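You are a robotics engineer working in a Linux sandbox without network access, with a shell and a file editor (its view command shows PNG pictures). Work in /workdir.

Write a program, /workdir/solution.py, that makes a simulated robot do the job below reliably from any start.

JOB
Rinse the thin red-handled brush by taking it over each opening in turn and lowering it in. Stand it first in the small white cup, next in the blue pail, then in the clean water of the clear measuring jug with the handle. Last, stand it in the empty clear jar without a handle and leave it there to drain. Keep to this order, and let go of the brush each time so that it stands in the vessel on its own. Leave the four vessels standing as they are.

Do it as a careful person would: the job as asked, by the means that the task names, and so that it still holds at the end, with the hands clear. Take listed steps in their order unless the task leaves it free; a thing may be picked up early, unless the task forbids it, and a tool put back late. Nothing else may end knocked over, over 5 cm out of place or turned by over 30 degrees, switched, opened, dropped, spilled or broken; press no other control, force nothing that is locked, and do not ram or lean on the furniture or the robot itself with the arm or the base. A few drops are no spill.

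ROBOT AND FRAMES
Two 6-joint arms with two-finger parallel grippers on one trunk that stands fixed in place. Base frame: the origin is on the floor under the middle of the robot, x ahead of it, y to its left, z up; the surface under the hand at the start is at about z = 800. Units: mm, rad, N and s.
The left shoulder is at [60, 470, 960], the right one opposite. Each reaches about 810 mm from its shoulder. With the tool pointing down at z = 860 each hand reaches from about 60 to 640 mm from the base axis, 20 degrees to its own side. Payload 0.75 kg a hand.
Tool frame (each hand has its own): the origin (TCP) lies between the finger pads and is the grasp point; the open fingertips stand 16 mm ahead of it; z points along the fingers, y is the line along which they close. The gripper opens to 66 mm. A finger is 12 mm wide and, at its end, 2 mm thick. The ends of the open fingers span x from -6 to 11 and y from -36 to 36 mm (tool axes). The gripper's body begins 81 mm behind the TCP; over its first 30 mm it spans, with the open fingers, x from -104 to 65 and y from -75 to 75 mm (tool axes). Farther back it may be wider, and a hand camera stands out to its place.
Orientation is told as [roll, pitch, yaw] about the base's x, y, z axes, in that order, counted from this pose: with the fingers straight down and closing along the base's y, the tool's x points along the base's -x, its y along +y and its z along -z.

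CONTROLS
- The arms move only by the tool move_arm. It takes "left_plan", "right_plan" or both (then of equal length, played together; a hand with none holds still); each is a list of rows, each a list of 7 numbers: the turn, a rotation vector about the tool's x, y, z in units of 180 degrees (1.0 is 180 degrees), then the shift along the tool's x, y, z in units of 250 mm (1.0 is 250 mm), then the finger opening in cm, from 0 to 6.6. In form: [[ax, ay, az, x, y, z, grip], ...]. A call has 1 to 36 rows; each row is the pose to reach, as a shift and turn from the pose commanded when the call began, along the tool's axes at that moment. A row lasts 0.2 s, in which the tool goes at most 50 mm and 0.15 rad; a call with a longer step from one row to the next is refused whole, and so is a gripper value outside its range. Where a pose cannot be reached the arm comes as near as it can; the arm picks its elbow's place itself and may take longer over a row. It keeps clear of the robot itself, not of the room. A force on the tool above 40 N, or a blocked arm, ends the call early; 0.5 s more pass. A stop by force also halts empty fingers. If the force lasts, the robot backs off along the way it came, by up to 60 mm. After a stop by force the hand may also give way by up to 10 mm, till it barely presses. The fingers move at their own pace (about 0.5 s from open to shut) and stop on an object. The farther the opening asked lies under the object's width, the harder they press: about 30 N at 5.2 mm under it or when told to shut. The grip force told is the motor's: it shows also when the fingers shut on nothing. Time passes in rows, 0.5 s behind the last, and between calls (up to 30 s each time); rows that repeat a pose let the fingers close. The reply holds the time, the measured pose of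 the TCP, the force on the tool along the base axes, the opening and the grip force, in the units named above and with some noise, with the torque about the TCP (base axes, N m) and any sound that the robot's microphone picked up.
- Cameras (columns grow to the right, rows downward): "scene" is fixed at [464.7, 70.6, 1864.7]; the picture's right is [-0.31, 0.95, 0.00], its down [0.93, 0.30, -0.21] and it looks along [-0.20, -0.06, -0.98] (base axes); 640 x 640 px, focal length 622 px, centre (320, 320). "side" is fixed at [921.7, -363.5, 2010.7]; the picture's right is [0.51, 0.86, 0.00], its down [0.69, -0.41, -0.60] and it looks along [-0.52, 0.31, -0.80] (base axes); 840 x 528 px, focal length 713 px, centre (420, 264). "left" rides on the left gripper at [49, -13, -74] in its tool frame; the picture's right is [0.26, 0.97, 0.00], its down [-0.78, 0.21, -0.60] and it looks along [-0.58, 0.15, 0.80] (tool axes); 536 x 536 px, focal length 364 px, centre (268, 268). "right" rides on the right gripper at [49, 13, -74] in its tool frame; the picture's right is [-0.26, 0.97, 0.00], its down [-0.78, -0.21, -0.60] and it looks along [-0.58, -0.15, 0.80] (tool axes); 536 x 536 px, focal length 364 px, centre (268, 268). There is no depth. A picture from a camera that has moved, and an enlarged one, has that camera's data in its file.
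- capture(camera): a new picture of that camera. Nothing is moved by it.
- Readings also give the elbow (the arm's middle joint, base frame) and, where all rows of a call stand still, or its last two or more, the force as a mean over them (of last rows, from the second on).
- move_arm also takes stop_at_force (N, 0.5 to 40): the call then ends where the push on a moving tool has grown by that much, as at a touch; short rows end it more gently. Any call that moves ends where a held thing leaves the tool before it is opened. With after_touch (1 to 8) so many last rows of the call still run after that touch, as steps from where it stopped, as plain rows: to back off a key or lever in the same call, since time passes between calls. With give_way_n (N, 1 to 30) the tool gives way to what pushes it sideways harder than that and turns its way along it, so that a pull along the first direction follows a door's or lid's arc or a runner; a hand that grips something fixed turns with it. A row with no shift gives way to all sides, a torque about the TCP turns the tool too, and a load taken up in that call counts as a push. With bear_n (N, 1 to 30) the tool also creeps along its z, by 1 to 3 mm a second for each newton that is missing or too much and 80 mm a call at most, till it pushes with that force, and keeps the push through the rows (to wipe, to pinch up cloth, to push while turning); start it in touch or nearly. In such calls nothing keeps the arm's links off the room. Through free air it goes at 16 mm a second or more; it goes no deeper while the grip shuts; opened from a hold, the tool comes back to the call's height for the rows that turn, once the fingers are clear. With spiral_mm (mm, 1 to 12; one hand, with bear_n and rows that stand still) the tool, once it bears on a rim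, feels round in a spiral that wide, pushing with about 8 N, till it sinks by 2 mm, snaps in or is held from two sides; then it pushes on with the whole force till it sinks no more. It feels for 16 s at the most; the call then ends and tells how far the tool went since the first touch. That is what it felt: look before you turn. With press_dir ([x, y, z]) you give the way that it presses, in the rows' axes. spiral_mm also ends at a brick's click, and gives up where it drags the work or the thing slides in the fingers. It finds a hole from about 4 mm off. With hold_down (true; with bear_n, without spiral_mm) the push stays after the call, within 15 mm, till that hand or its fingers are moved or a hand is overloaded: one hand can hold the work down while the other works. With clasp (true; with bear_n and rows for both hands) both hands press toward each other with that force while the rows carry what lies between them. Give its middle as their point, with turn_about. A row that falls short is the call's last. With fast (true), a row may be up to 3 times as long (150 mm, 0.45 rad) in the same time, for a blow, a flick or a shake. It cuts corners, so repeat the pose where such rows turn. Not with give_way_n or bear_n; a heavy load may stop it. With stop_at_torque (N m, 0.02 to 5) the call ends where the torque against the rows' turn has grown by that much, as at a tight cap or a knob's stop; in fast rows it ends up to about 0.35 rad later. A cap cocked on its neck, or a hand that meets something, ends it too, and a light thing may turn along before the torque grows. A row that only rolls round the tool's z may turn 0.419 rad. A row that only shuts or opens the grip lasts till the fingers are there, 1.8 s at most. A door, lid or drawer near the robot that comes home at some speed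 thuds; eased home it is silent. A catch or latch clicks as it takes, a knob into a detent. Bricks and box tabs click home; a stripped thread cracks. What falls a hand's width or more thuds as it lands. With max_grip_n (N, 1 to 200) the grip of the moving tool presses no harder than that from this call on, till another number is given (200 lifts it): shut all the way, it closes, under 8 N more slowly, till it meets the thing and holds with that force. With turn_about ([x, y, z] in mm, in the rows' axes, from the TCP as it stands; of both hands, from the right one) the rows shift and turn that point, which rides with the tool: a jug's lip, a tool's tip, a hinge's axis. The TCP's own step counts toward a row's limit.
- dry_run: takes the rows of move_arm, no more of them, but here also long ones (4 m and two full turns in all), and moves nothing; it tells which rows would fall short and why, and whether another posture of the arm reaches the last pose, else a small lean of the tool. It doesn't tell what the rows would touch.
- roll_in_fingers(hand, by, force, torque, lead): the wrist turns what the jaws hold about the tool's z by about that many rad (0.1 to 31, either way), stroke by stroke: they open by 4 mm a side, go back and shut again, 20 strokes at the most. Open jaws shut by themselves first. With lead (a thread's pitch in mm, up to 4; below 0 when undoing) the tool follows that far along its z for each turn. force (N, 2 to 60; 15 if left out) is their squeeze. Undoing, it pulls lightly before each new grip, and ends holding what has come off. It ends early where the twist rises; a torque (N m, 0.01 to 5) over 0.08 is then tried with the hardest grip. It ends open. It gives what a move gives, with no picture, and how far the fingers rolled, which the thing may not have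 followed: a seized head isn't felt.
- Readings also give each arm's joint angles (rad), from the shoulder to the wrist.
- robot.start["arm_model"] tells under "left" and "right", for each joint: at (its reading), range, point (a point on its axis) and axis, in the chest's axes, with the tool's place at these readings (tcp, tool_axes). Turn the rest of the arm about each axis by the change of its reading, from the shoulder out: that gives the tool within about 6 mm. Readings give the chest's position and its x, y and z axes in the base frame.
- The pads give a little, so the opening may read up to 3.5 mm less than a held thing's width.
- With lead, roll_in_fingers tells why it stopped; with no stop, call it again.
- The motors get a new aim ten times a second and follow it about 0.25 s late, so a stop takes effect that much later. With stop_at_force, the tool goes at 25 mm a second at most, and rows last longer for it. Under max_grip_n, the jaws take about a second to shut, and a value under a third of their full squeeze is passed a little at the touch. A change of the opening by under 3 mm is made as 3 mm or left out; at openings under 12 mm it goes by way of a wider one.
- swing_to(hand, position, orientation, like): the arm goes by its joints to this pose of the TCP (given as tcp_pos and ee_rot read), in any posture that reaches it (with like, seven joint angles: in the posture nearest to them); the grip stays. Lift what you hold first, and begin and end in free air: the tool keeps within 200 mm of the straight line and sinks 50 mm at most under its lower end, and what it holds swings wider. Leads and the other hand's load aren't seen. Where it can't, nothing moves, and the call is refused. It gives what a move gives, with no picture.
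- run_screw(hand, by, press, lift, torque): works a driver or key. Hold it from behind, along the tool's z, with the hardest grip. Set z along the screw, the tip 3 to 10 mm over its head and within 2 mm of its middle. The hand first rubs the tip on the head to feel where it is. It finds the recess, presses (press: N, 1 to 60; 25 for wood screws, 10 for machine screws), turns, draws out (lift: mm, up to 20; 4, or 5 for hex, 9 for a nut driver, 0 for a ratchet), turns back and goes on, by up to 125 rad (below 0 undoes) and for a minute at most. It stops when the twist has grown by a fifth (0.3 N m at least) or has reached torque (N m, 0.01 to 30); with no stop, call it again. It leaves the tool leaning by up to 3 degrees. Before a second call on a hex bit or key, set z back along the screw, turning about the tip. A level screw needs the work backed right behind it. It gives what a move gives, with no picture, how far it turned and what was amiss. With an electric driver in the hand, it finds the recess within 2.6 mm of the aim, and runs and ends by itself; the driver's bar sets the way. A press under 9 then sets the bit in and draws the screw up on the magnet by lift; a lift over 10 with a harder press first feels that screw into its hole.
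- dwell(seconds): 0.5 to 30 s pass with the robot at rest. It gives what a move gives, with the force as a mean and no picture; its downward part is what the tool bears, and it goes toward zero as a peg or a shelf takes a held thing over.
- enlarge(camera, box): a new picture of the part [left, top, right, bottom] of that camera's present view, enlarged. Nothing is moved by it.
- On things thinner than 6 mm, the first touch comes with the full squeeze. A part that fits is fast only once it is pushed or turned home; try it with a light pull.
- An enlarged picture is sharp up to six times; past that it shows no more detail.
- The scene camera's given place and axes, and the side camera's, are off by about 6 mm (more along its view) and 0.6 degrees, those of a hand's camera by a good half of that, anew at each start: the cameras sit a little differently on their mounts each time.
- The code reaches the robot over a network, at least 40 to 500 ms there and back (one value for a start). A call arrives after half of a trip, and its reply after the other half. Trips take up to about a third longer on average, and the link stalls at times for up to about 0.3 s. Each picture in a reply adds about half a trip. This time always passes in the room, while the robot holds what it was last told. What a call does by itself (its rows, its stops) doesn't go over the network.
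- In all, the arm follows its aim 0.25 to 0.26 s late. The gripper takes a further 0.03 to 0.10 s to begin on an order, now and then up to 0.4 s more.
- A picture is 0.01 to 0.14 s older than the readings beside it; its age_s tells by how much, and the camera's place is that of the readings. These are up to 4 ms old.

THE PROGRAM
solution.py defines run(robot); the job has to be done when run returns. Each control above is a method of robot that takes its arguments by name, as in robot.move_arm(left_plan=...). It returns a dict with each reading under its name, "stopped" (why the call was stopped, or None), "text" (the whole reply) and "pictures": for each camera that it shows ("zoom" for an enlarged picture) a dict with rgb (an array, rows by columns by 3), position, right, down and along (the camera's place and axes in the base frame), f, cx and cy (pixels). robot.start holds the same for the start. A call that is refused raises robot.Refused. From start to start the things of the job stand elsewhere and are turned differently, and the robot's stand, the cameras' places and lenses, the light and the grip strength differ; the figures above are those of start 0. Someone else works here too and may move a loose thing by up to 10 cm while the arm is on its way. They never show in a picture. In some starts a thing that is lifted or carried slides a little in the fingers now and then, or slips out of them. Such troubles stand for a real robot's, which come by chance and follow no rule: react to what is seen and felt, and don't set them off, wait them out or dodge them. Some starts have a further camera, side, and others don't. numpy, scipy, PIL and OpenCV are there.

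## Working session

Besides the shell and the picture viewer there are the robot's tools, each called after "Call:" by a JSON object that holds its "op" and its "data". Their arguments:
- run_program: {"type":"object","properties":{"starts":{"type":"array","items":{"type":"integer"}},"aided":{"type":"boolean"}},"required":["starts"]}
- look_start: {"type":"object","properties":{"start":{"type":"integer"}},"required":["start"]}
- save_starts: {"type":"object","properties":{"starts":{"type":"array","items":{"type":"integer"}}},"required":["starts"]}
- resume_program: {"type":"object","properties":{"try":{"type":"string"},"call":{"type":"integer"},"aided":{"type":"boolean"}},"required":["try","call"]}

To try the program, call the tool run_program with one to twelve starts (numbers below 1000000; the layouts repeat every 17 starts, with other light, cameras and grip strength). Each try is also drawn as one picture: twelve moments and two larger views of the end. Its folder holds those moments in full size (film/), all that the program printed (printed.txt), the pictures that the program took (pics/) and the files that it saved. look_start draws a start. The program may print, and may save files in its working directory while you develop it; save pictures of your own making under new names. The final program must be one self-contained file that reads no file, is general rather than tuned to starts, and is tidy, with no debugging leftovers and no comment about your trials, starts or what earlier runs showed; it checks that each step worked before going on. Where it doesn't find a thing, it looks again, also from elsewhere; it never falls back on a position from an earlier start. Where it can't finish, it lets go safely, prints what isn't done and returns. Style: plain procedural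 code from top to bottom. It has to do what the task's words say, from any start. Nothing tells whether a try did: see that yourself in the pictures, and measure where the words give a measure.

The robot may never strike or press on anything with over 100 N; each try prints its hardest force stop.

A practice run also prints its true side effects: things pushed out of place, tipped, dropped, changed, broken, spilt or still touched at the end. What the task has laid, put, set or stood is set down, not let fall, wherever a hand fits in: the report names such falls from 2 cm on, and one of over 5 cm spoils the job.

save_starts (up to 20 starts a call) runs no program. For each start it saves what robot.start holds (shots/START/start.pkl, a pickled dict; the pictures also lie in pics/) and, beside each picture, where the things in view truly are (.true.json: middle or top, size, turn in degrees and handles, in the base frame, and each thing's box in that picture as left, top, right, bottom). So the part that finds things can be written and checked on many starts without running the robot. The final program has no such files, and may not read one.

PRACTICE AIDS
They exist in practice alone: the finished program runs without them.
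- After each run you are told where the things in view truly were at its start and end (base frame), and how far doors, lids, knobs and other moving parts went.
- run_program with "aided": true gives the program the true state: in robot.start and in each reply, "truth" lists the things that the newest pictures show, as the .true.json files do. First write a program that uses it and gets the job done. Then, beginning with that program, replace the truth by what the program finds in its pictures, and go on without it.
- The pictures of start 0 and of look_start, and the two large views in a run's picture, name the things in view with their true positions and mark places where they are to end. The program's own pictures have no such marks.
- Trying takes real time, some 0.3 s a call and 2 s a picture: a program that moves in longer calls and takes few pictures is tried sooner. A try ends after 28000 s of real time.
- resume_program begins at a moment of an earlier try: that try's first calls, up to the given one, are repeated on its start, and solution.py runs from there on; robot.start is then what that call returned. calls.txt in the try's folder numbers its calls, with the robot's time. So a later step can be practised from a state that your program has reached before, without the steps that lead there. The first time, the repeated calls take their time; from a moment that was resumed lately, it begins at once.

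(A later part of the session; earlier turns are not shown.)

Call:
{"op": "run_program", "data": {"starts": [1012,1013,1014,1015,1016,1017,1018,1019,1020,1021,1022,1026], "aided": true}}

```text
start 1012: the program ran to its end; ended at 396 s after 222 calls; force stops 0; side effects: none; picture: runs/010_start1012/film.png
truly, at the start (base frame, mm): red round brush middle [350.0, -120.0, 805.0], turned 90.0 degrees; mixing cup middle [425.0, -185.0, 836.0], turned -128.0 degrees; water pail middle [468.0, 50.0, 856.0], turned 90.0 degrees; measuring jug middle [410.0, 337.0, 872.0], turned 146.0 degrees; clear water jar middle [314.0, 171.0, 885.0], turned 173.0 degrees; pail's wire loop middle [372.0, 45.0, 898.0], turned to -0.0 degrees (shut 0.0, open 85.0); hair dryer cord middle [434.0, -675.0, 807.0]; hair dryer plug middle [320.0, -848.0, 930.0], turned 180.0 degrees
truly, at the end (base frame, mm): red round brush middle [304.0, 167.0, 900.0], turned 18.0 degrees; mixing cup middle [423.0, -184.0, 836.0], turned -127.0 degrees; water pail middle [465.0, 46.0, 856.0], turned 91.0 degrees; measuring jug middle [410.0, 337.0, 872.0], turned 146.0 degrees; clear water jar middle [314.0, 171.0, 885.0], turned 173.0 degrees; dryer switch middle [603.0, -629.0, 855.0], slid to 0.0 (shut 0.0, open 13.0); hair dryer cord middle [434.0, -675.0, 807.0]; hair dryer middle [641.0, -620.0, 835.0], turned 0.0 degrees; hair dryer plug middle [320.0, -848.0, 930.0], turned 180.0 degrees
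truly, parts that move: pail's wire loop turns from 0 (shut) to 85 (open) degrees: -0 at the start, -0 to -0 on the way, -0 at the end; dryer switch slides from 0 (shut) to 13 (open) mm: 0 at the start, 0 to 0 on the way, 0 at the end
Done: the brush has stood in the cup, the pail and the jug, and is left in the jar.

start 1013: the program ran to its end; ended at 454 s after 311 calls; force stops 0; side effects: none; picture: runs/010_start1013/film.png
truly, at the start (base frame, mm): red round brush middle [350.0, -270.0, 805.0], turned 90.0 degrees; mixing cup middle [438.0, -338.0, 836.0], turned -173.0 degrees; water pail middle [468.0, -100.0, 856.0], turned 90.0 degrees; measuring jug middle [483.0, 213.0, 872.0], turned 78.0 degrees; clear water jar middle [336.0, 130.0, 885.0], turned -3.0 degrees; pail's wire loop middle [372.0, -105.0, 898.0], turned to -0.0 degrees (shut 0.0, open 85.0)
truly, at the end (base frame, mm): red round brush middle [340.0, 138.0, 899.0], turned -108.0 degrees; mixing cup middle [436.0, -345.0, 836.0], turned -170.0 degrees; water pail middle [469.0, -101.0, 856.0], turned 90.0 degrees; measuring jug middle [483.0, 213.0, 872.0], turned 78.0 degrees; clear water jar middle [336.0, 130.0, 885.0], turned -3.0 degrees
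truly, parts that move: pail's wire loop turns from 0 (shut) to 85 (open) degrees: -0 at the start, -0 to -0 on the way, -0 at the end; dryer switch slides from 0 (shut) to 13 (open) mm: 0 at the start, 0 to 0 on the way, 0 at the end
Done: the brush has stood in the cup, the pail and the jug, and is left in the jar.

start 1014: the program ran to its end; ended at 66 s after 32 calls; force stops 0; side effects: none; picture: runs/010_start1014/film.png
truly, at the start (base frame, mm): red round brush middle [300.0, -120.0, 805.0], turned 90.0 degrees; mixing cup middle [478.0, -215.0, 836.0], turned 33.0 degrees; water pail middle [418.0, 50.0, 856.0], turned 90.0 degrees; measuring jug middle [430.0, 265.0, 872.0], turned 90.0 degrees; clear water jar middle [270.0, 232.0, 885.0], turned -148.0 degrees; pail's wire loop middle [322.0, 45.0, 898.0], turned to -0.0 degrees (shut 0.0, open 85.0); hair dryer cord middle [384.0, -675.0, 807.0]; dryer switch middle [553.0, -629.0, 855.0], slid to 0.0 (shut 0.0, open 13.0); hair dryer middle [591.0, -620.0, 835.0], turned 0.0 degrees
truly, at the end (base frame, mm): red round brush middle [300.0, -120.0, 805.0], turned 90.0 degrees; mixing cup middle [478.0, -215.0, 836.0], turned 33.0 degrees; water pail middle [418.0, 50.0, 856.0], turned 90.0 degrees; measuring jug middle [430.0, 265.0, 872.0], turned 90.0 degrees; clear water jar middle [270.0, 232.0, 885.0], turned -148.0 degrees; hair dryer middle [591.0, -620.0, 835.0], turned 0.0 degrees; hair dryer cord middle [384.0, -675.0, 807.0]; hair dryer plug middle [270.0, -848.0, 930.0], turned 180.0 degrees
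truly, parts that move: pail's wire loop turns from 0 (shut) to 85 (open) degrees: -0 at the start, -0 to -0 on the way, -0 at the end; dryer switch slides from 0 (shut) to 13 (open) mm: 0 at the start, 0 to 0 on the way, 0 at the end
Nothing done. Not found: jug

start 1015: the program ran to its end; ended at 382 s after 232 calls; force stops 0; side effects: none; picture: runs/010_start1015/film.png
truly, at the start (base frame, mm): red round brush middle [400.0, -170.0, 805.0], turned 90.0 degrees; mixing cup middle [485.0, -244.0, 836.0], turned 126.0 degrees; water pail middle [518.0, 0.0, 856.0], turned 90.0 degrees; measuring jug middle [518.0, 254.0, 872.0], turned -175.0 degrees; clear water jar middle [380.0, 120.0, 885.0], turned 90.0 degrees; pail's wire loop middle [422.0, -5.0, 898.0], turned to -0.0 degrees (shut 0.0, open 85.0)
truly, at the end (base frame, mm): red round brush middle [374.0, 112.0, 900.0], turned 70.0 degrees; mixing cup middle [485.0, -242.0, 836.0], turned 126.0 degrees; water pail middle [515.0, 2.0, 856.0], turned 90.0 degrees; measuring jug middle [518.0, 254.0, 872.0], turned -175.0 degrees; clear water jar middle [380.0, 120.0, 885.0], turned 90.0 degrees; hair dryer cord middle [484.0, -725.0, 807.0]; hair dryer middle [691.0, -670.0, 835.0], turned 0.0 degrees
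truly, parts that move: pail's wire loop turns from 0 (shut) to 85 (open) degrees: -0 at the start, -0 to -0 on the way, -0 at the end; dryer switch slides from 0 (shut) to 13 (open) mm: 0 at the start, 0 to 0 on the way, 0 at the end
Done: the brush has stood in the cup, the pail and the jug, and is left in the jar.

start 1016: the program ran to its end; ended at 1200 s after 670 calls; force stops 0; side effects: water pail was pushed out of place; mixing cup was pushed out of place; picture: runs/010_start1016/film.png
truly, at the start (base frame, mm): red round brush middle [350.0, -120.0, 805.0], turned 90.0 degrees; mixing cup middle [434.0, -88.0, 836.0], turned 9.0 degrees; water pail middle [468.0, 50.0, 856.0], turned 90.0 degrees; measuring jug middle [491.0, 343.0, 872.0], turned 97.0 degrees; clear water jar middle [321.0, 233.0, 885.0], turned -3.0 degrees; pail's wire loop middle [372.0, 45.0, 898.0], turned to -0.0 degrees (shut 0.0, open 85.0); hair dryer cord middle [434.0, -675.0, 807.0]; hair dryer plug middle [320.0, -848.0, 930.0], turned 180.0 degrees
truly, at the end (base frame, mm): red round brush middle [320.0, 226.0, 899.0], turned 71.0 degrees; mixing cup middle [491.0, -172.0, 836.0], turned 11.0 degrees; water pail middle [526.0, 74.0, 856.0], turned 88.0 degrees; measuring jug middle [488.0, 343.0, 872.0], turned 95.0 degrees; clear water jar middle [321.0, 233.0, 885.0], turned -2.0 degrees; dryer switch middle [603.0, -629.0, 855.0], slid to 0.0 (shut 0.0, open 13.0); hair dryer cord middle [434.0, -675.0, 807.0]; hair dryer middle [641.0, -620.0, 835.0], turned 0.0 degrees; hair dryer plug middle [320.0, -848.0, 930.0], turned 180.0 degrees
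truly, parts that move: pail's wire loop turns from 0 (shut) to 85 (open) degrees: -0 at the start, -0 to -0 on the way, -0 at the end; dryer switch slides from 0 (shut) to 13 (open) mm: 0 at the start, 0 to 0 on the way, 0 at the end
Done: the brush has stood in the cup, the pail and the jug, and is left in the jar.

start 1017: the program ran to its end; ended at 415 s after 222 calls; force stops 0; side effects: none; picture: runs/010_start1017/film.png
truly, at the start (base frame, mm): red round brush middle [300.0, -170.0, 805.0], turned 90.0 degrees; mixing cup middle [456.0, -189.0, 836.0], turned 99.0 degrees; water pail middle [418.0, 0.0, 856.0], turned 90.0 degrees; measuring jug middle [392.0, 311.0, 872.0], turned 158.0 degrees; clear water jar middle [280.0, 120.0, 885.0], turned 90.0 degrees; pail's wire loop middle [322.0, -5.0, 898.0], turned to -0.0 degrees (shut 0.0, open 85.0)
truly, at the end (base frame, mm): red round brush middle [281.0, 110.0, 900.0], turned 72.0 degrees; mixing cup middle [453.0, -191.0, 836.0], turned 102.0 degrees; water pail middle [418.0, 0.0, 856.0], turned 90.0 degrees; measuring jug middle [392.0, 311.0, 872.0], turned 158.0 degrees; clear water jar middle [280.0, 120.0, 885.0], turned 90.0 degrees; dryer switch middle [553.0, -679.0, 855.0], slid to 0.0 (shut 0.0, open 13.0); hair dryer middle [591.0, -670.0, 835.0], turned 0.0 degrees; hair dryer cord middle [384.0, -725.0, 807.0]
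truly, parts that move: pail's wire loop turns from 0 (shut) to 85 (open) degrees: -0 at the start, -0 to -0 on the way, -0 at the end; dryer switch slides from 0 (shut) to 13 (open) mm: 0 at the start, 0 to 0 on the way, 0 at the end
Done: the brush has stood in the cup, the pail and the jug, and is left in the jar.

start 1018: the program ran to its end; ended at 351 s after 231 calls; force stops 0; side effects: none; picture: runs/010_start1018/film.png
truly, at the start (base frame, mm): red round brush middle [400.0, -170.0, 805.0], turned 90.0 degrees; mixing cup middle [511.0, -238.0, 836.0], turned 36.0 degrees; water pail middle [521.0, -34.0, 856.0], turned -94.0 degrees; measuring jug middle [557.0, 192.0, 872.0], turned 92.0 degrees; clear water jar middle [368.0, 164.0, 885.0], turned -104.0 degrees; pail's wire loop middle [617.0, -35.0, 898.0], turned to -0.0 degrees (shut 0.0, open 85.0)
truly, at the end (base frame, mm): red round brush middle [378.0, 163.0, 900.0], turned -179.0 degrees; mixing cup middle [509.0, -238.0, 836.0], turned 37.0 degrees; water pail middle [518.0, -34.0, 856.0], turned -93.0 degrees; measuring jug middle [557.0, 192.0, 872.0], turned 92.0 degrees; clear water jar middle [368.0, 164.0, 885.0], turned -104.0 degrees; hair dryer cord middle [485.0, -725.0, 807.0]; hair dryer middle [691.0, -670.0, 835.0], turned 0.0 degrees
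truly, parts that move: pail's wire loop turns from 0 (shut) to 85 (open) degrees: -0 at the start, -0 to -0 on the way, -0 at the end; dryer switch slides from 0 (shut) to 13 (open) mm: 0 at the start, 0 to 0 on the way, 0 at the end
Done: the brush has stood in the cup, the pail and the jug, and is left in the jar.

start 1019: the program ran to its end; ended at 372 s after 228 calls; force stops 0; side effects: none; picture: runs/010_start1019/film.png
truly, at the start (base frame, mm): red round brush middle [400.0, -120.0, 805.0], turned 90.0 degrees; mixing cup middle [500.0, -95.0, 836.0], turned -70.0 degrees; water pail middle [518.0, 50.0, 856.0], turned 90.0 degrees; measuring jug middle [460.0, 369.0, 872.0], turned 124.0 degrees; clear water jar middle [360.0, 78.0, 885.0], turned -9.0 degrees; pail's wire loop middle [422.0, 45.0, 898.0], turned to -0.0 degrees (shut 0.0, open 85.0)
truly, at the end (base frame, mm): red round brush middle [355.0, 86.0, 900.0], turned -83.0 degrees; mixing cup middle [500.0, -95.0, 836.0], turned -70.0 degrees; water pail middle [516.0, 52.0, 856.0], turned 90.0 degrees; measuring jug middle [460.0, 369.0, 872.0], turned 124.0 degrees; clear water jar middle [360.0, 78.0, 885.0], turned -10.0 degrees; hair dryer cord middle [484.0, -675.0, 807.0]; hair dryer plug middle [370.0, -848.0, 930.0], turned 180.0 degrees; hair dryer middle [691.0, -620.0, 835.0], turned 0.0 degrees
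truly, parts that move: pail's wire loop turns from 0 (shut) to 85 (open) degrees: -0 at the start, -0 to -0 on the way, -0 at the end; dryer switch slides from 0 (shut) to 13 (open) mm: 0 at the start, 0 to 0 on the way, 0 at the end
Done: the brush has stood in the cup, the pail and the jug, and is left in the jar.

start 1020: the program ran to its end; ended at 441 s after 230 calls; force stops 0; side effects: none; picture: runs/010_start1020/film.png
truly, at the start (base frame, mm): red round brush middle [350.0, -220.0, 805.0], turned 90.0 degrees; mixing cup middle [434.0, -233.0, 836.0], turned 59.0 degrees; water pail middle [468.0, -50.0, 856.0], turned 90.0 degrees; measuring jug middle [480.0, 165.0, 872.0], turned 90.0 degrees; clear water jar middle [310.0, 169.0, 885.0], turned 101.0 degrees; pail's wire loop middle [372.0, -55.0, 898.0], turned to -0.0 degrees (shut 0.0, open 85.0)
truly, at the end (base frame, mm): red round brush middle [301.0, 171.0, 900.0], turned -18.0 degrees; mixing cup middle [433.0, -234.0, 836.0], turned 61.0 degrees; water pail middle [468.0, -50.0, 856.0], turned 90.0 degrees; measuring jug middle [480.0, 165.0, 872.0], turned 90.0 degrees; clear water jar middle [310.0, 169.0, 885.0], turned 101.0 degrees; hair dryer middle [641.0, -720.0, 835.0], turned 0.0 degrees; hair dryer cord middle [434.0, -775.0, 807.0]
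truly, parts that move: pail's wire loop turns from 0 (shut) to 85 (open) degrees: -0 at the start, -0 to -0 on the way, -0 at the end
Done: the brush has stood in the cup, the pail and the jug, and is left in the jar.

start 1021: the program ran to its end; ended at 411 s after 216 calls; force stops 0; side effects: none; picture: runs/010_start1021/film.png
truly, at the start (base frame, mm): red round brush middle [300.0, -120.0, 805.0], turned 90.0 degrees; mixing cup middle [434.0, -262.0, 836.0], turned 173.0 degrees; water pail middle [418.0, 50.0, 856.0], turned 90.0 degrees; measuring jug middle [419.0, 304.0, 872.0], turned 111.0 degrees; clear water jar middle [259.0, 243.0, 885.0], turned -5.0 degrees; pail's wire loop middle [322.0, 45.0, 898.0], turned to -0.0 degrees (shut 0.0, open 85.0); hair dryer cord middle [384.0, -675.0, 807.0]; dryer switch middle [553.0, -629.0, 855.0], slid to 0.0 (shut 0.0, open 13.0); hair dryer middle [591.0, -620.0, 835.0], turned 0.0 degrees
truly, at the end (base frame, mm): red round brush middle [256.0, 238.0, 898.0], turned 75.0 degrees; mixing cup middle [433.0, -262.0, 836.0], turned 173.0 degrees; water pail middle [418.0, 50.0, 856.0], turned 90.0 degrees; measuring jug middle [419.0, 304.0, 872.0], turned 111.0 degrees; clear water jar middle [259.0, 243.0, 885.0], turned -5.0 degrees; dryer switch middle [553.0, -629.0, 855.0], slid to 0.0 (shut 0.0, open 13.0); hair dryer middle [591.0, -620.0, 835.0], turned 0.0 degrees; hair dryer cord middle [384.0, -675.0, 807.0]; hair dryer plug middle [270.0, -848.0, 930.0], turned 180.0 degrees
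truly, parts that move: pail's wire loop turns from 0 (shut) to 85 (open) degrees: -0 at the start, -0 to -0 on the way, -0 at the end; dryer switch slides from 0 (shut) to 13 (open) mm: 0 at the start, 0 to 0 on the way, 0 at the end
Done: the brush has stood in the cup, the pail and the jug, and is left in the jar.

start 1022: the program ran to its end; ended at 459 s after 260 calls; force stops 0; side effects: none; picture: runs/010_start1022/film.png
truly, at the start (base frame, mm): red round brush middle [300.0, -220.0, 805.0], turned 90.0 degrees; mixing cup middle [396.0, -194.0, 836.0], turned 15.0 degrees; water pail middle [409.0, -36.0, 856.0], turned -179.0 degrees; measuring jug middle [430.0, 165.0, 872.0], turned 90.0 degrees; clear water jar middle [275.0, 113.0, 885.0], turned -3.0 degrees; pail's wire loop middle [416.0, -132.0, 898.0], turned to -0.0 degrees (shut 0.0, open 85.0)
truly, at the end (base frame, mm): red round brush middle [271.0, 102.0, 901.0], turned 75.0 degrees; mixing cup middle [398.0, -197.0, 836.0], turned 18.0 degrees; water pail middle [410.0, -34.0, 856.0], turned -180.0 degrees; measuring jug middle [430.0, 165.0, 872.0], turned 90.0 degrees; clear water jar middle [275.0, 113.0, 885.0], turned -3.0 degrees; hair dryer middle [591.0, -720.0, 835.0], turned 0.0 degrees; hair dryer cord middle [384.0, -775.0, 807.0]; pail's wire loop middle [416.0, -130.0, 898.0], turned to -0.0 degrees (shut 0.0, open 85.0)
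truly, parts that move: pail's wire loop turns from 0 (shut) to 85 (open) degrees: -0 at the start, -0 to -0 on the way, -0 at the end
Done: the brush has stood in the cup, the pail and the jug, and is left in the jar.

start 1026: the program ran to its end; ended at 363 s after 222 calls; force stops 0; side effects: none; picture: runs/010_start1026/film.png
truly, at the start (base frame, mm): red round brush middle [400.0, -170.0, 805.0], turned 90.0 degrees; mixing cup middle [573.0, -299.0, 836.0], turned 108.0 degrees; water pail middle [518.0, 0.0, 856.0], turned 90.0 degrees; measuring jug middle [530.0, 215.0, 872.0], turned 90.0 degrees; clear water jar middle [387.0, 196.0, 885.0], turned -75.0 degrees; pail's wire loop middle [422.0, -5.0, 898.0], turned to -0.0 degrees (shut 0.0, open 85.0)
truly, at the end (base frame, mm): red round brush middle [384.0, 205.0, 900.0], turned -76.0 degrees; mixing cup middle [573.0, -299.0, 836.0], turned 108.0 degrees; water pail middle [517.0, 1.0, 856.0], turned 90.0 degrees; measuring jug middle [528.0, 216.0, 872.0], turned 87.0 degrees; clear water jar middle [387.0, 196.0, 885.0], turned -75.0 degrees; hair dryer cord middle [485.0, -725.0, 807.0]; hair dryer middle [691.0, -670.0, 835.0], turned 0.0 degrees
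truly, parts that move: pail's wire loop turns from 0 (shut) to 85 (open) degrees: -0 at the start, -0 to -0 on the way, -0 at the end; dryer switch slides from 0 (shut) to 13 (open) mm: 0 at the start, 0 to 0 on the way, 0 at the end
Done: the brush has stood in the cup, the pail and the jug, and is left in the jar.
```

```bash
cd /workdir; python dev/brief.py runs/010_start1016 | head -70 | cut -c1-260; cat runs/010_start1014/log.txt | grep -v fix | cut -c1-200
```

```text
##### runs/010_start1016
 8 13.2 survey True t11.3
 8 13.2 plan_pick cup: right station 92 angle -68 roll 0 t2.3
 33 74.7 feel_down ends [1.3 2.6 0.1] 
 40 82.4 plan_stance cup: [315. 6. 30.] 
 46 93.3 LOOK 6 False brush [14, 20, 34] others [70] strain 11 UNSEEN cup held [90.5 0.6 -22. ] -68 tipshift [-0.6 -0.2 -1. ] w 8.9 | tip [424.9 -71.2 921.1] lean 29 in None ERR butt [-2.5 2.2 -4.2] tip [-5.3 4.3 -2.2] truetip [5.2 11.9 123.4]
 52 105.4 LOOK 7 False brush [0, 0, 0] others [12, 4] strain 16 held [90.5 0.6 -22. ] -68 tipshift [0. 0. 0.] w 8.9 | left fix [-1.1 2.8 -2.5 1. -0.4 -0.2]
 58 114.2 LOOK 8 False brush [0, 0, 0] others [-13, -4] strain 6 held [90.5 0.6 -22. ] -68 tipshift [0. 0. 0.] w 8.9 | left fix [0. -1.3 0.6 -1.3 0.9 0.3]
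 64 124.8 LOOK 9 False brush [0, 23, -2] others [17] strain 8 held [91.6 0.5 -21.8] -67 tipshift [2.5 -0.5 3.5] w 8.9 | tip [506.8 -206.5 1157.3] lean 97 in None ERR butt [0.7 9.9 -3.1] tip [-7.3 8.7 37.8] truetip [90. -127.3 319.5]
 64 124.8 survey True t5.5
 64 124.8 plan_stance cup: [180. 6. 330.] 
 69 133.6 LOOK 10 False brush [37, 21, -1] others [59] strain 9 UNSEEN cup held [92.9 1.2 -20.2] -68 tipshift [-0. -0.8 -1.4] w 8.9 | tip [422.6 -105.3 907.1] lean 28 in None ERR butt [2.5 -4.6 19.3] tip [-1.4 0.4 16.6] truetip [0.1 -18.6 90.5]
 75 145.8 LOOK 11 False brush [0, 0, 0] others [11, 12] strain 13 held [92.9 1.2 -20.2] -68 tipshift [0. 0. 0.] w 8.9 | left fix [1.5 0.3 0.7 1. -1.7 -0.3]
 81 155.1 LOOK 12 True brush [0, 22, 0] others [23] strain 2 held [92.6 0.9 -20.7] -67 tipshift [0.1 -0.1 0.6] w 8.9 | tip [299.7 -263.6 1161.5] lean 99 in None ERR butt [1.4 9. -1.5] tip [11.2 7.6 52. ] truetip [-135.6 -183.6 309.5]
 81 155.1 survey True t4.6
 81 155.1 plan_stance cup: [195. 6. 315.] 
 86 164.4 LOOK 13 False brush [0, 0, 0] others [16, 20] strain 9 MOVED jar [0.3 2.7] held [92.6 0.9 -20.7] -67 tipshift [0. 0. 0.] w 8.9
 92 176.4 LOOK 14 True brush [0, 20, 0] others [16] strain 8 MOVED jar [0.3 -3. ] held [92.5 0.9 -21. ] -67 tipshift [0.1 -0. 0.1] w 8.9 | tip [407.1 -388. 1149.9] lean 96 in None ERR butt [4.9 -6.3 -9.2] tip [5.2 -5.4 43.9] truetip [-22.2 -295.1 306. ]
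 92 176.4 survey True t2.1
 92 176.4 plan_stance cup: [195. 6. 315.] 
 97 185.7 LOOK 15 False brush [0, 0, 0] others [-35, -25] strain 4 MOVED cup [5.7 15.2] held [92.5 0.9 -21. ] -67 tipshift [0. 0. 0.] w 8.8 | left fix [0.2 -0.2 0.2 -0.1 0. 0.2]
102 194.6 LOOK 16 False brush [0, 22, -2] others [0] strain 11 MOVED cup [-5.6 -15.1] held [92.3 0.8 -21.3] -67 tipshift [-0. 0.2 0.1] w 8.8 | tip [414.4 -380.5 1173.4] lean 102 in None ERR butt [0.7 -7.4 -20.4] tip [11.6 -7.5 69.4] truetip [-21.4 -285.6 303.9
102 194.6 survey True t2.2
102 194.6 plan_stance cup: [195. 6. 315.] 
107 204.0 LOOK 17 False brush [0, 0, 0] others [-38, -38] strain 12 MOVED cup [4.1 25.7] held [92.3 0.8 -21.3] -67 tipshift [0. 0. 0.] w 8.8
112 213.0 LOOK 18 False brush [0, 0, 0] others [16, 10] strain 6 MOVED cup [-4.1 -25.9] held [92.3 0.8 -21.3] -67 tipshift [0. 0. 0.] w 8.8
118 221.8 LOOK 19 False brush [0, 0, 0] others [-18, -19] strain 4 held [92.3 0.8 -21.3] -67 tipshift [0. 0. 0.] w 8.8 | left fix [0.1 -1.7 2.6 -1.2 1. 0.5]
124 231.6 LOOK 20 False brush [0, 0, 0] others [-24, -23] strain 6 held [92.3 0.8 -21.3] -67 tipshift [0. 0. 0.] w 8.8 | left fix [2.6 1.9 1.9 -0.4 0.8 -0.1]
130 240.9 LOOK 21 False brush [0, 0, 0] others [0, -18] strain 4 held [92.3 0.8 -21.3] -67 tipshift [0. 0. 0.] w 8.8 | left fix [0.7 -0.4 -1.9 1.3 -0.2 -0.3]
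136 249.1 LOOK 22 False brush [0, 0, 0] others [-19, -8] strain 2 held [92.3 0.8 -21.3] -67 tipshift [0. 0. 0.] w 8.9 | left fix [0.7 1.8 -0.3 -1. 0. 0.3]
136 249.1 survey False t9.5
136 249.1 plan_stance cup: [195. 6. 315.] 
141 258.4 LOOK 23 False brush [0, 0, 0] others [-47, -4] strain 5 UNSEEN cup held [92.3 0.8 -21.3] -67 tipshift [0. 0. 0.] w 8.8
147 269.0 LOOK 24 False brush [0, 0, 0] others [-1, -3] strain 7 held [92.3 0.8 -21.3] -67 tipshift [0. 0. 0.] w 8.8 | left fix [0.6 -0.1 -0.4 -0.1 -0. -0. ]
153 278.3 LOOK 25 False brush [0, 0, 0] others [-5, -9] strain 4 held [92.3 0.8 -21.3] -67 tipshift [0. 0. 0.] w 8.9 | left fix [-2.1 -3. -0.3 -1. -0.1 -1. ]
159 286.7 LOOK 26 False brush [0, 0, 0] others [-3, -5] strain 5 held [92.3 0.8 -21.3] -67 tipshift [0. 0. 0.] w 8.9 | left fix [-0.1 2. -3.4 0.1 0.6 -0.4]
165 297.1 LOOK 27 False brush [0, 0, 0] others [9, -7] strain 4 held [92.3 0.8 -21.3] -67 tipshift [0. 0. 0.] w 8.9 | left fix [-2.2 2.3 1.5 1.8 -1.8 1.1]
171 305.4 LOOK 28 True brush [0, 21, 0] others [23] strain 7 held [92.1 0.8 -21.6] -67 tipshift [0.1 0.2 0.3] w 8.9 | tip [394.8 -381.9 1163.9] lean 99 in None ERR butt [12.3 -4.4 -15.2] tip [10.9 -3.2 57.9] truetip [-39.8 -291.9 306. ]
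171 305.4 survey True t9.8
171 305.4 plan_stance cup: [195. 6. 315.] 
176 314.8 LOOK 29 False brush [0, 0, 0] others [-4, -8] strain 4 held [92.1 0.8 -21.6] -67 tipshift [0. 0. 0.] w 8.9
182 326.0 LOOK 30 False brush [0, 0, 0] others [-2, 1] strain 12 held [92.1 0.8 -21.6] -67 tipshift [0. 0. 0.] w 8.9 | left fix [0.5 0.1 -0.6 0.4 -0.1 -0.2]
188 334.8 LOOK 31 False brush [0, 0, 0] others [-8, -3] strain 10 held [92.1 0.8 -21.6] -67 tipshift [0. 0. 0.] w 8.8 | left fix [-1.8 -2.5 0.1 -1.4 0.9 -0.6]
194 345.1 LOOK 32 False brush [0, 0, 0] others [-25, -10] strain 5 held [92.1 0.8 -21.6] -67 tipshift [0. 0. 0.] w 8.9 | left fix [3.1 2. -0.9 -0.1 0. -0.2]
200 355.2 LOOK 33 False brush [0, 0, 0] others [-27, -26] strain 5 held [92.1 0.8 -21.6] -67 tipshift [0. 0. 0.] w 8.9 | left fix [-1.1 1.4 -0.9 2.4 -1.1 1.1]
206 363.6 LOOK 34 False brush [0, 0, 0] others [-26, -25] strain 5 held [92.1 0.8 -21.6] -67 tipshift [0. 0. 0.] w 8.9 | left fix [-0.2 0. 2.4 -1.2 0.5 0.1]
206 363.6 survey False t9.0
206 363.6 plan_lay_down [421.3 -212.2 820.8] 
212 380.2 feel_down ends [-2.1 0.1 9. ] 
214 383.6 transfer =========== cup False t82.4
221 391.7 LOOK 35 False brush [45, 36, 6] others [63] strain 6 | tip [308.6 -152.8 804.6] lean 90 in None ERR butt [-0.2 -0.4 -0.7] tip [-0.2 -0.4 -0.4] truetip [-114.7 -65.7 5. ]
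221 391.7 survey True t1.8
221 391.7 plan_pick cup: right station 90 angle -55 roll 0 t1.5
239 429.7 feel_down ends [2.8 1.3 16.7] 
246 436.6 LOOK 39 True brush [0, 10, 24] others [34] strain 6 held [81.9 1. -39.5] -56 tipshift [-1.5 0.2 -3.8] w 8.9 | tip [334.9 -166.8 918.8] lean 91 in None ERR butt [-0.7 -6.5 -1.7] tip [3.4 1.4 1.8] truetip [-92.4 -83. 117. ]
246 436.6 plan_stance cup: [180. 6. 330.] 
252 449.6 LOOK 40 False brush [0, 0, 0] others [9, 15] strain 4 held [81.9 1. -39.5] -56 tipshift [0. 0. 0.] w 8.9
258 461.2 LOOK 41 False brush [0, 0, 0] others [-22, -30] strain 11 held [81.9 1. -39.5] -56 tipshift [0. 0. 0.] w 8.9 | left fix [1.5 1.2 -0.9 1.3 -0.1 0.2]
264 470.7 LOOK 42 False brush [0, 0, 0] others [-18, -24] strain 4 held [81.9 1. -39.5] -56 tipshift [0. 0. 0.] w 8.9 | left fix [-1.7 -0.9 0.9 -1.7 0.7 -0.4]
270 481.3 LOOK 43 False brush [0, 0, 0] others [-19, -2] strain 3 held [81.9 1. -39.5] -56 tipshift [0. 0. 0.] w 8.9 | left fix [-0.2 -4.9 2.8 0.7 -0.1 0.2]
276 491.0 LOOK 44 False brush [0, 0, 0] others [-12, -19] strain 7 held [81.9 1. -39.5] -56 tipshift [0. 0. 0.] w 8.9 | left fix [-0.7 7.9 -1.5 2. -1. 0.5]
282 500.1 LOOK 45 False brush [0, 0, 0] others [-28, -17] strain 3 held [81.9 1. -39.5] -56 tipshift [0. 0. 0.] w 8.9 | left fix [0.9 0.3 -0.1 -1.4 0.4 0.2]
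282 500.1 survey False t10.8
282 500.1 plan_stance cup: [195. 6. 330.] 
287 509.3 LOOK 46 False brush [33, 11, 12] others [24] strain 6 held [112.6 0.2 -23.1] -70 tipshift [7.5 0.4 -29.9] w 8.9 | tip [448.7 -61.7 932.1] lean 41 in None ERR butt [-6.2 -0.2 -3.1] tip [10.5 -4.3 9.7] truetip [14.5 27.4 122.4]
287 509.3 plan_stance cup: [180. 6. 330.] 
292 517.2 LOOK 47 True brush [29, 18, 11] others [56] strain 7 held [109.7 -1.4 -22.5] -69 tipshift [-1.5 -0.4 4.5] w 8.9 | tip [439.8 -51.4 906.1] lean 27 in None ERR butt [-4.5 1.9 -1.3] tip [12.4 -4.8 6.2] truetip [3.6 38.6 99.9]
293 522.8 slide_to True err [24.4 27.2 -14.2] 1.4 deg F [27. 17. 3.] 
294 526.6 slide_to True err [29.8 20.9 -10.9] 2.6 deg F [24. 15. -3.] 
298 527.8 LOOK 48 False brush [38, 20, 34] others [80] strain 9 MOVED cup [-8.9 -14.9] held [103.2 -2. -26.8] -66 tipshift [-1.3 1. 8.2] w 8.9 | tip [460.8 -61.4 811.3] lean 26 in None ERR butt [-0.2 -0.2 -3.3] tip [2.9 0.3 -1.8] truetip [43. 38.4 13.2]
  1   4.2 travel right True q [-0.4  0.1  1.3  0.6  2.  -1.8] err [ 1.5 -0.1 -2.2] margin 232 
  3  10.3 travel left True q [ 0.4  0.1  1.3 -0.6  2.   1.8] err [ 1.  -0.1 -1.9] margin 225 
  8  13.2 LOOK 1 False t8.3 sup [[58, 175, 0, 75], [49, 137, 0, 71], [43, 132, 0, 63]] brush [44, 43, 19] others [84] strain 10
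            tip [300.7 -20.  804.6] lean 90 in None ERR butt [ 1.3 -1.4 -0.5] tip [ 0.2 -1.4 -0.4] gauge [ 0.5 -3.6] truetip [-120.  -65.    5.]
  9  25.4 travel right True q [ 0.  -0.3  1.7  0.5  1.8 -1.4] err [ 0.7  0.2 -0.6] margin 242 
 10  27.7 travel left True q [ 0.  -0.4  1.7 -0.5  1.7  1.5] err [-1.6  0.8  1.5] margin 160 
 14  29.0 LOOK 2 True t3.7 sup [[55, 173, 0, 75], [53, 128, 0, 72], [41, 156, 0, 49]] brush [47, 38, 20] others [105, 78] strain 6
            tip [301.4 -19.5 804.6] lean 90 in None ERR butt [ 0.8 -1.  -0.4] tip [ 0.6 -1.  -0.4] gauge [ 0.8 -3.5] truetip [-120.  -65.    5.]
 15  37.2 travel right True q [ 0.1  0.6  0.4  0.6  2.  -1.2] err [-0.2  1.3 -0.8] margin 235 
 16  40.2 travel left True q [-0.1  0.5  0.7 -0.5  1.9  1.3] err [ 0.9 -0.5 -0.3] margin 158 
 20  41.5 LOOK 3 True t3.7 sup [[58, 179, 0, 73], [11, 127, 0, 10], [51, 129, 0, 0]] brush [47, 5, 0] others [52, 46] strain 3
            tip [301.6 -20.1 804.6] lean 90 in None ERR butt [ 0.5 -1.2 -0.3] tip [ 0.9 -1.2 -0.4] gauge [ 0.7 -3.8] truetip [-120.  -65.    5.]
 21  49.6 travel right True q [-0.5  0.4  0.7  0.5  2.2 -1.8] err [ 0.2 -0.4 -5.3] margin 237 
 22  52.7 travel left True q [ 0.5  0.4  0.8 -0.6  2.1  1.8] err [ 1.1  1.2 -3.3] margin 213 
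 26  54.0 LOOK 4 True t3.7 sup [[55, 177, 0, 77], [55, 142, 0, 88], [44, 143, 0, 33]] brush [46, 32, -4] others [73, 54] strain 5
            tip [301.3 -19.5 804.6] lean 90 in None ERR butt [ 1.2 -0.9 -0.6] tip [ 0.4 -0.9 -0.4] gauge [ 0.9 -3.6] truetip [-120.  -65.    5.]
 27  61.2 travel right True q [-0.3  0.1  1.3  0.5  2.  -1.7] err [1.3 0.5 0.8] margin 234 
 28  63.4 travel left True q [ 0.3  0.   1.3 -0.5  1.9  1.7] err [ 0.6 -0.1  0.2] margin 240 
 32  64.6 LOOK 5 True t3.6 sup [[56, 176, 0, 76], [45, 135, 0, 87], [43, 142, 0, 59]] brush [43, 42, 28] others [110, 89] strain 2
            tip [301.  -21.5 804.6] lean 90 in None ERR butt [ 1.  -2.9 -0.5] tip [ 0.1 -2.9 -0.4] gauge [ 0.9 -3.6] truetip [-120.  -65.    5.]
 32  64.6 survey False t26.2
```

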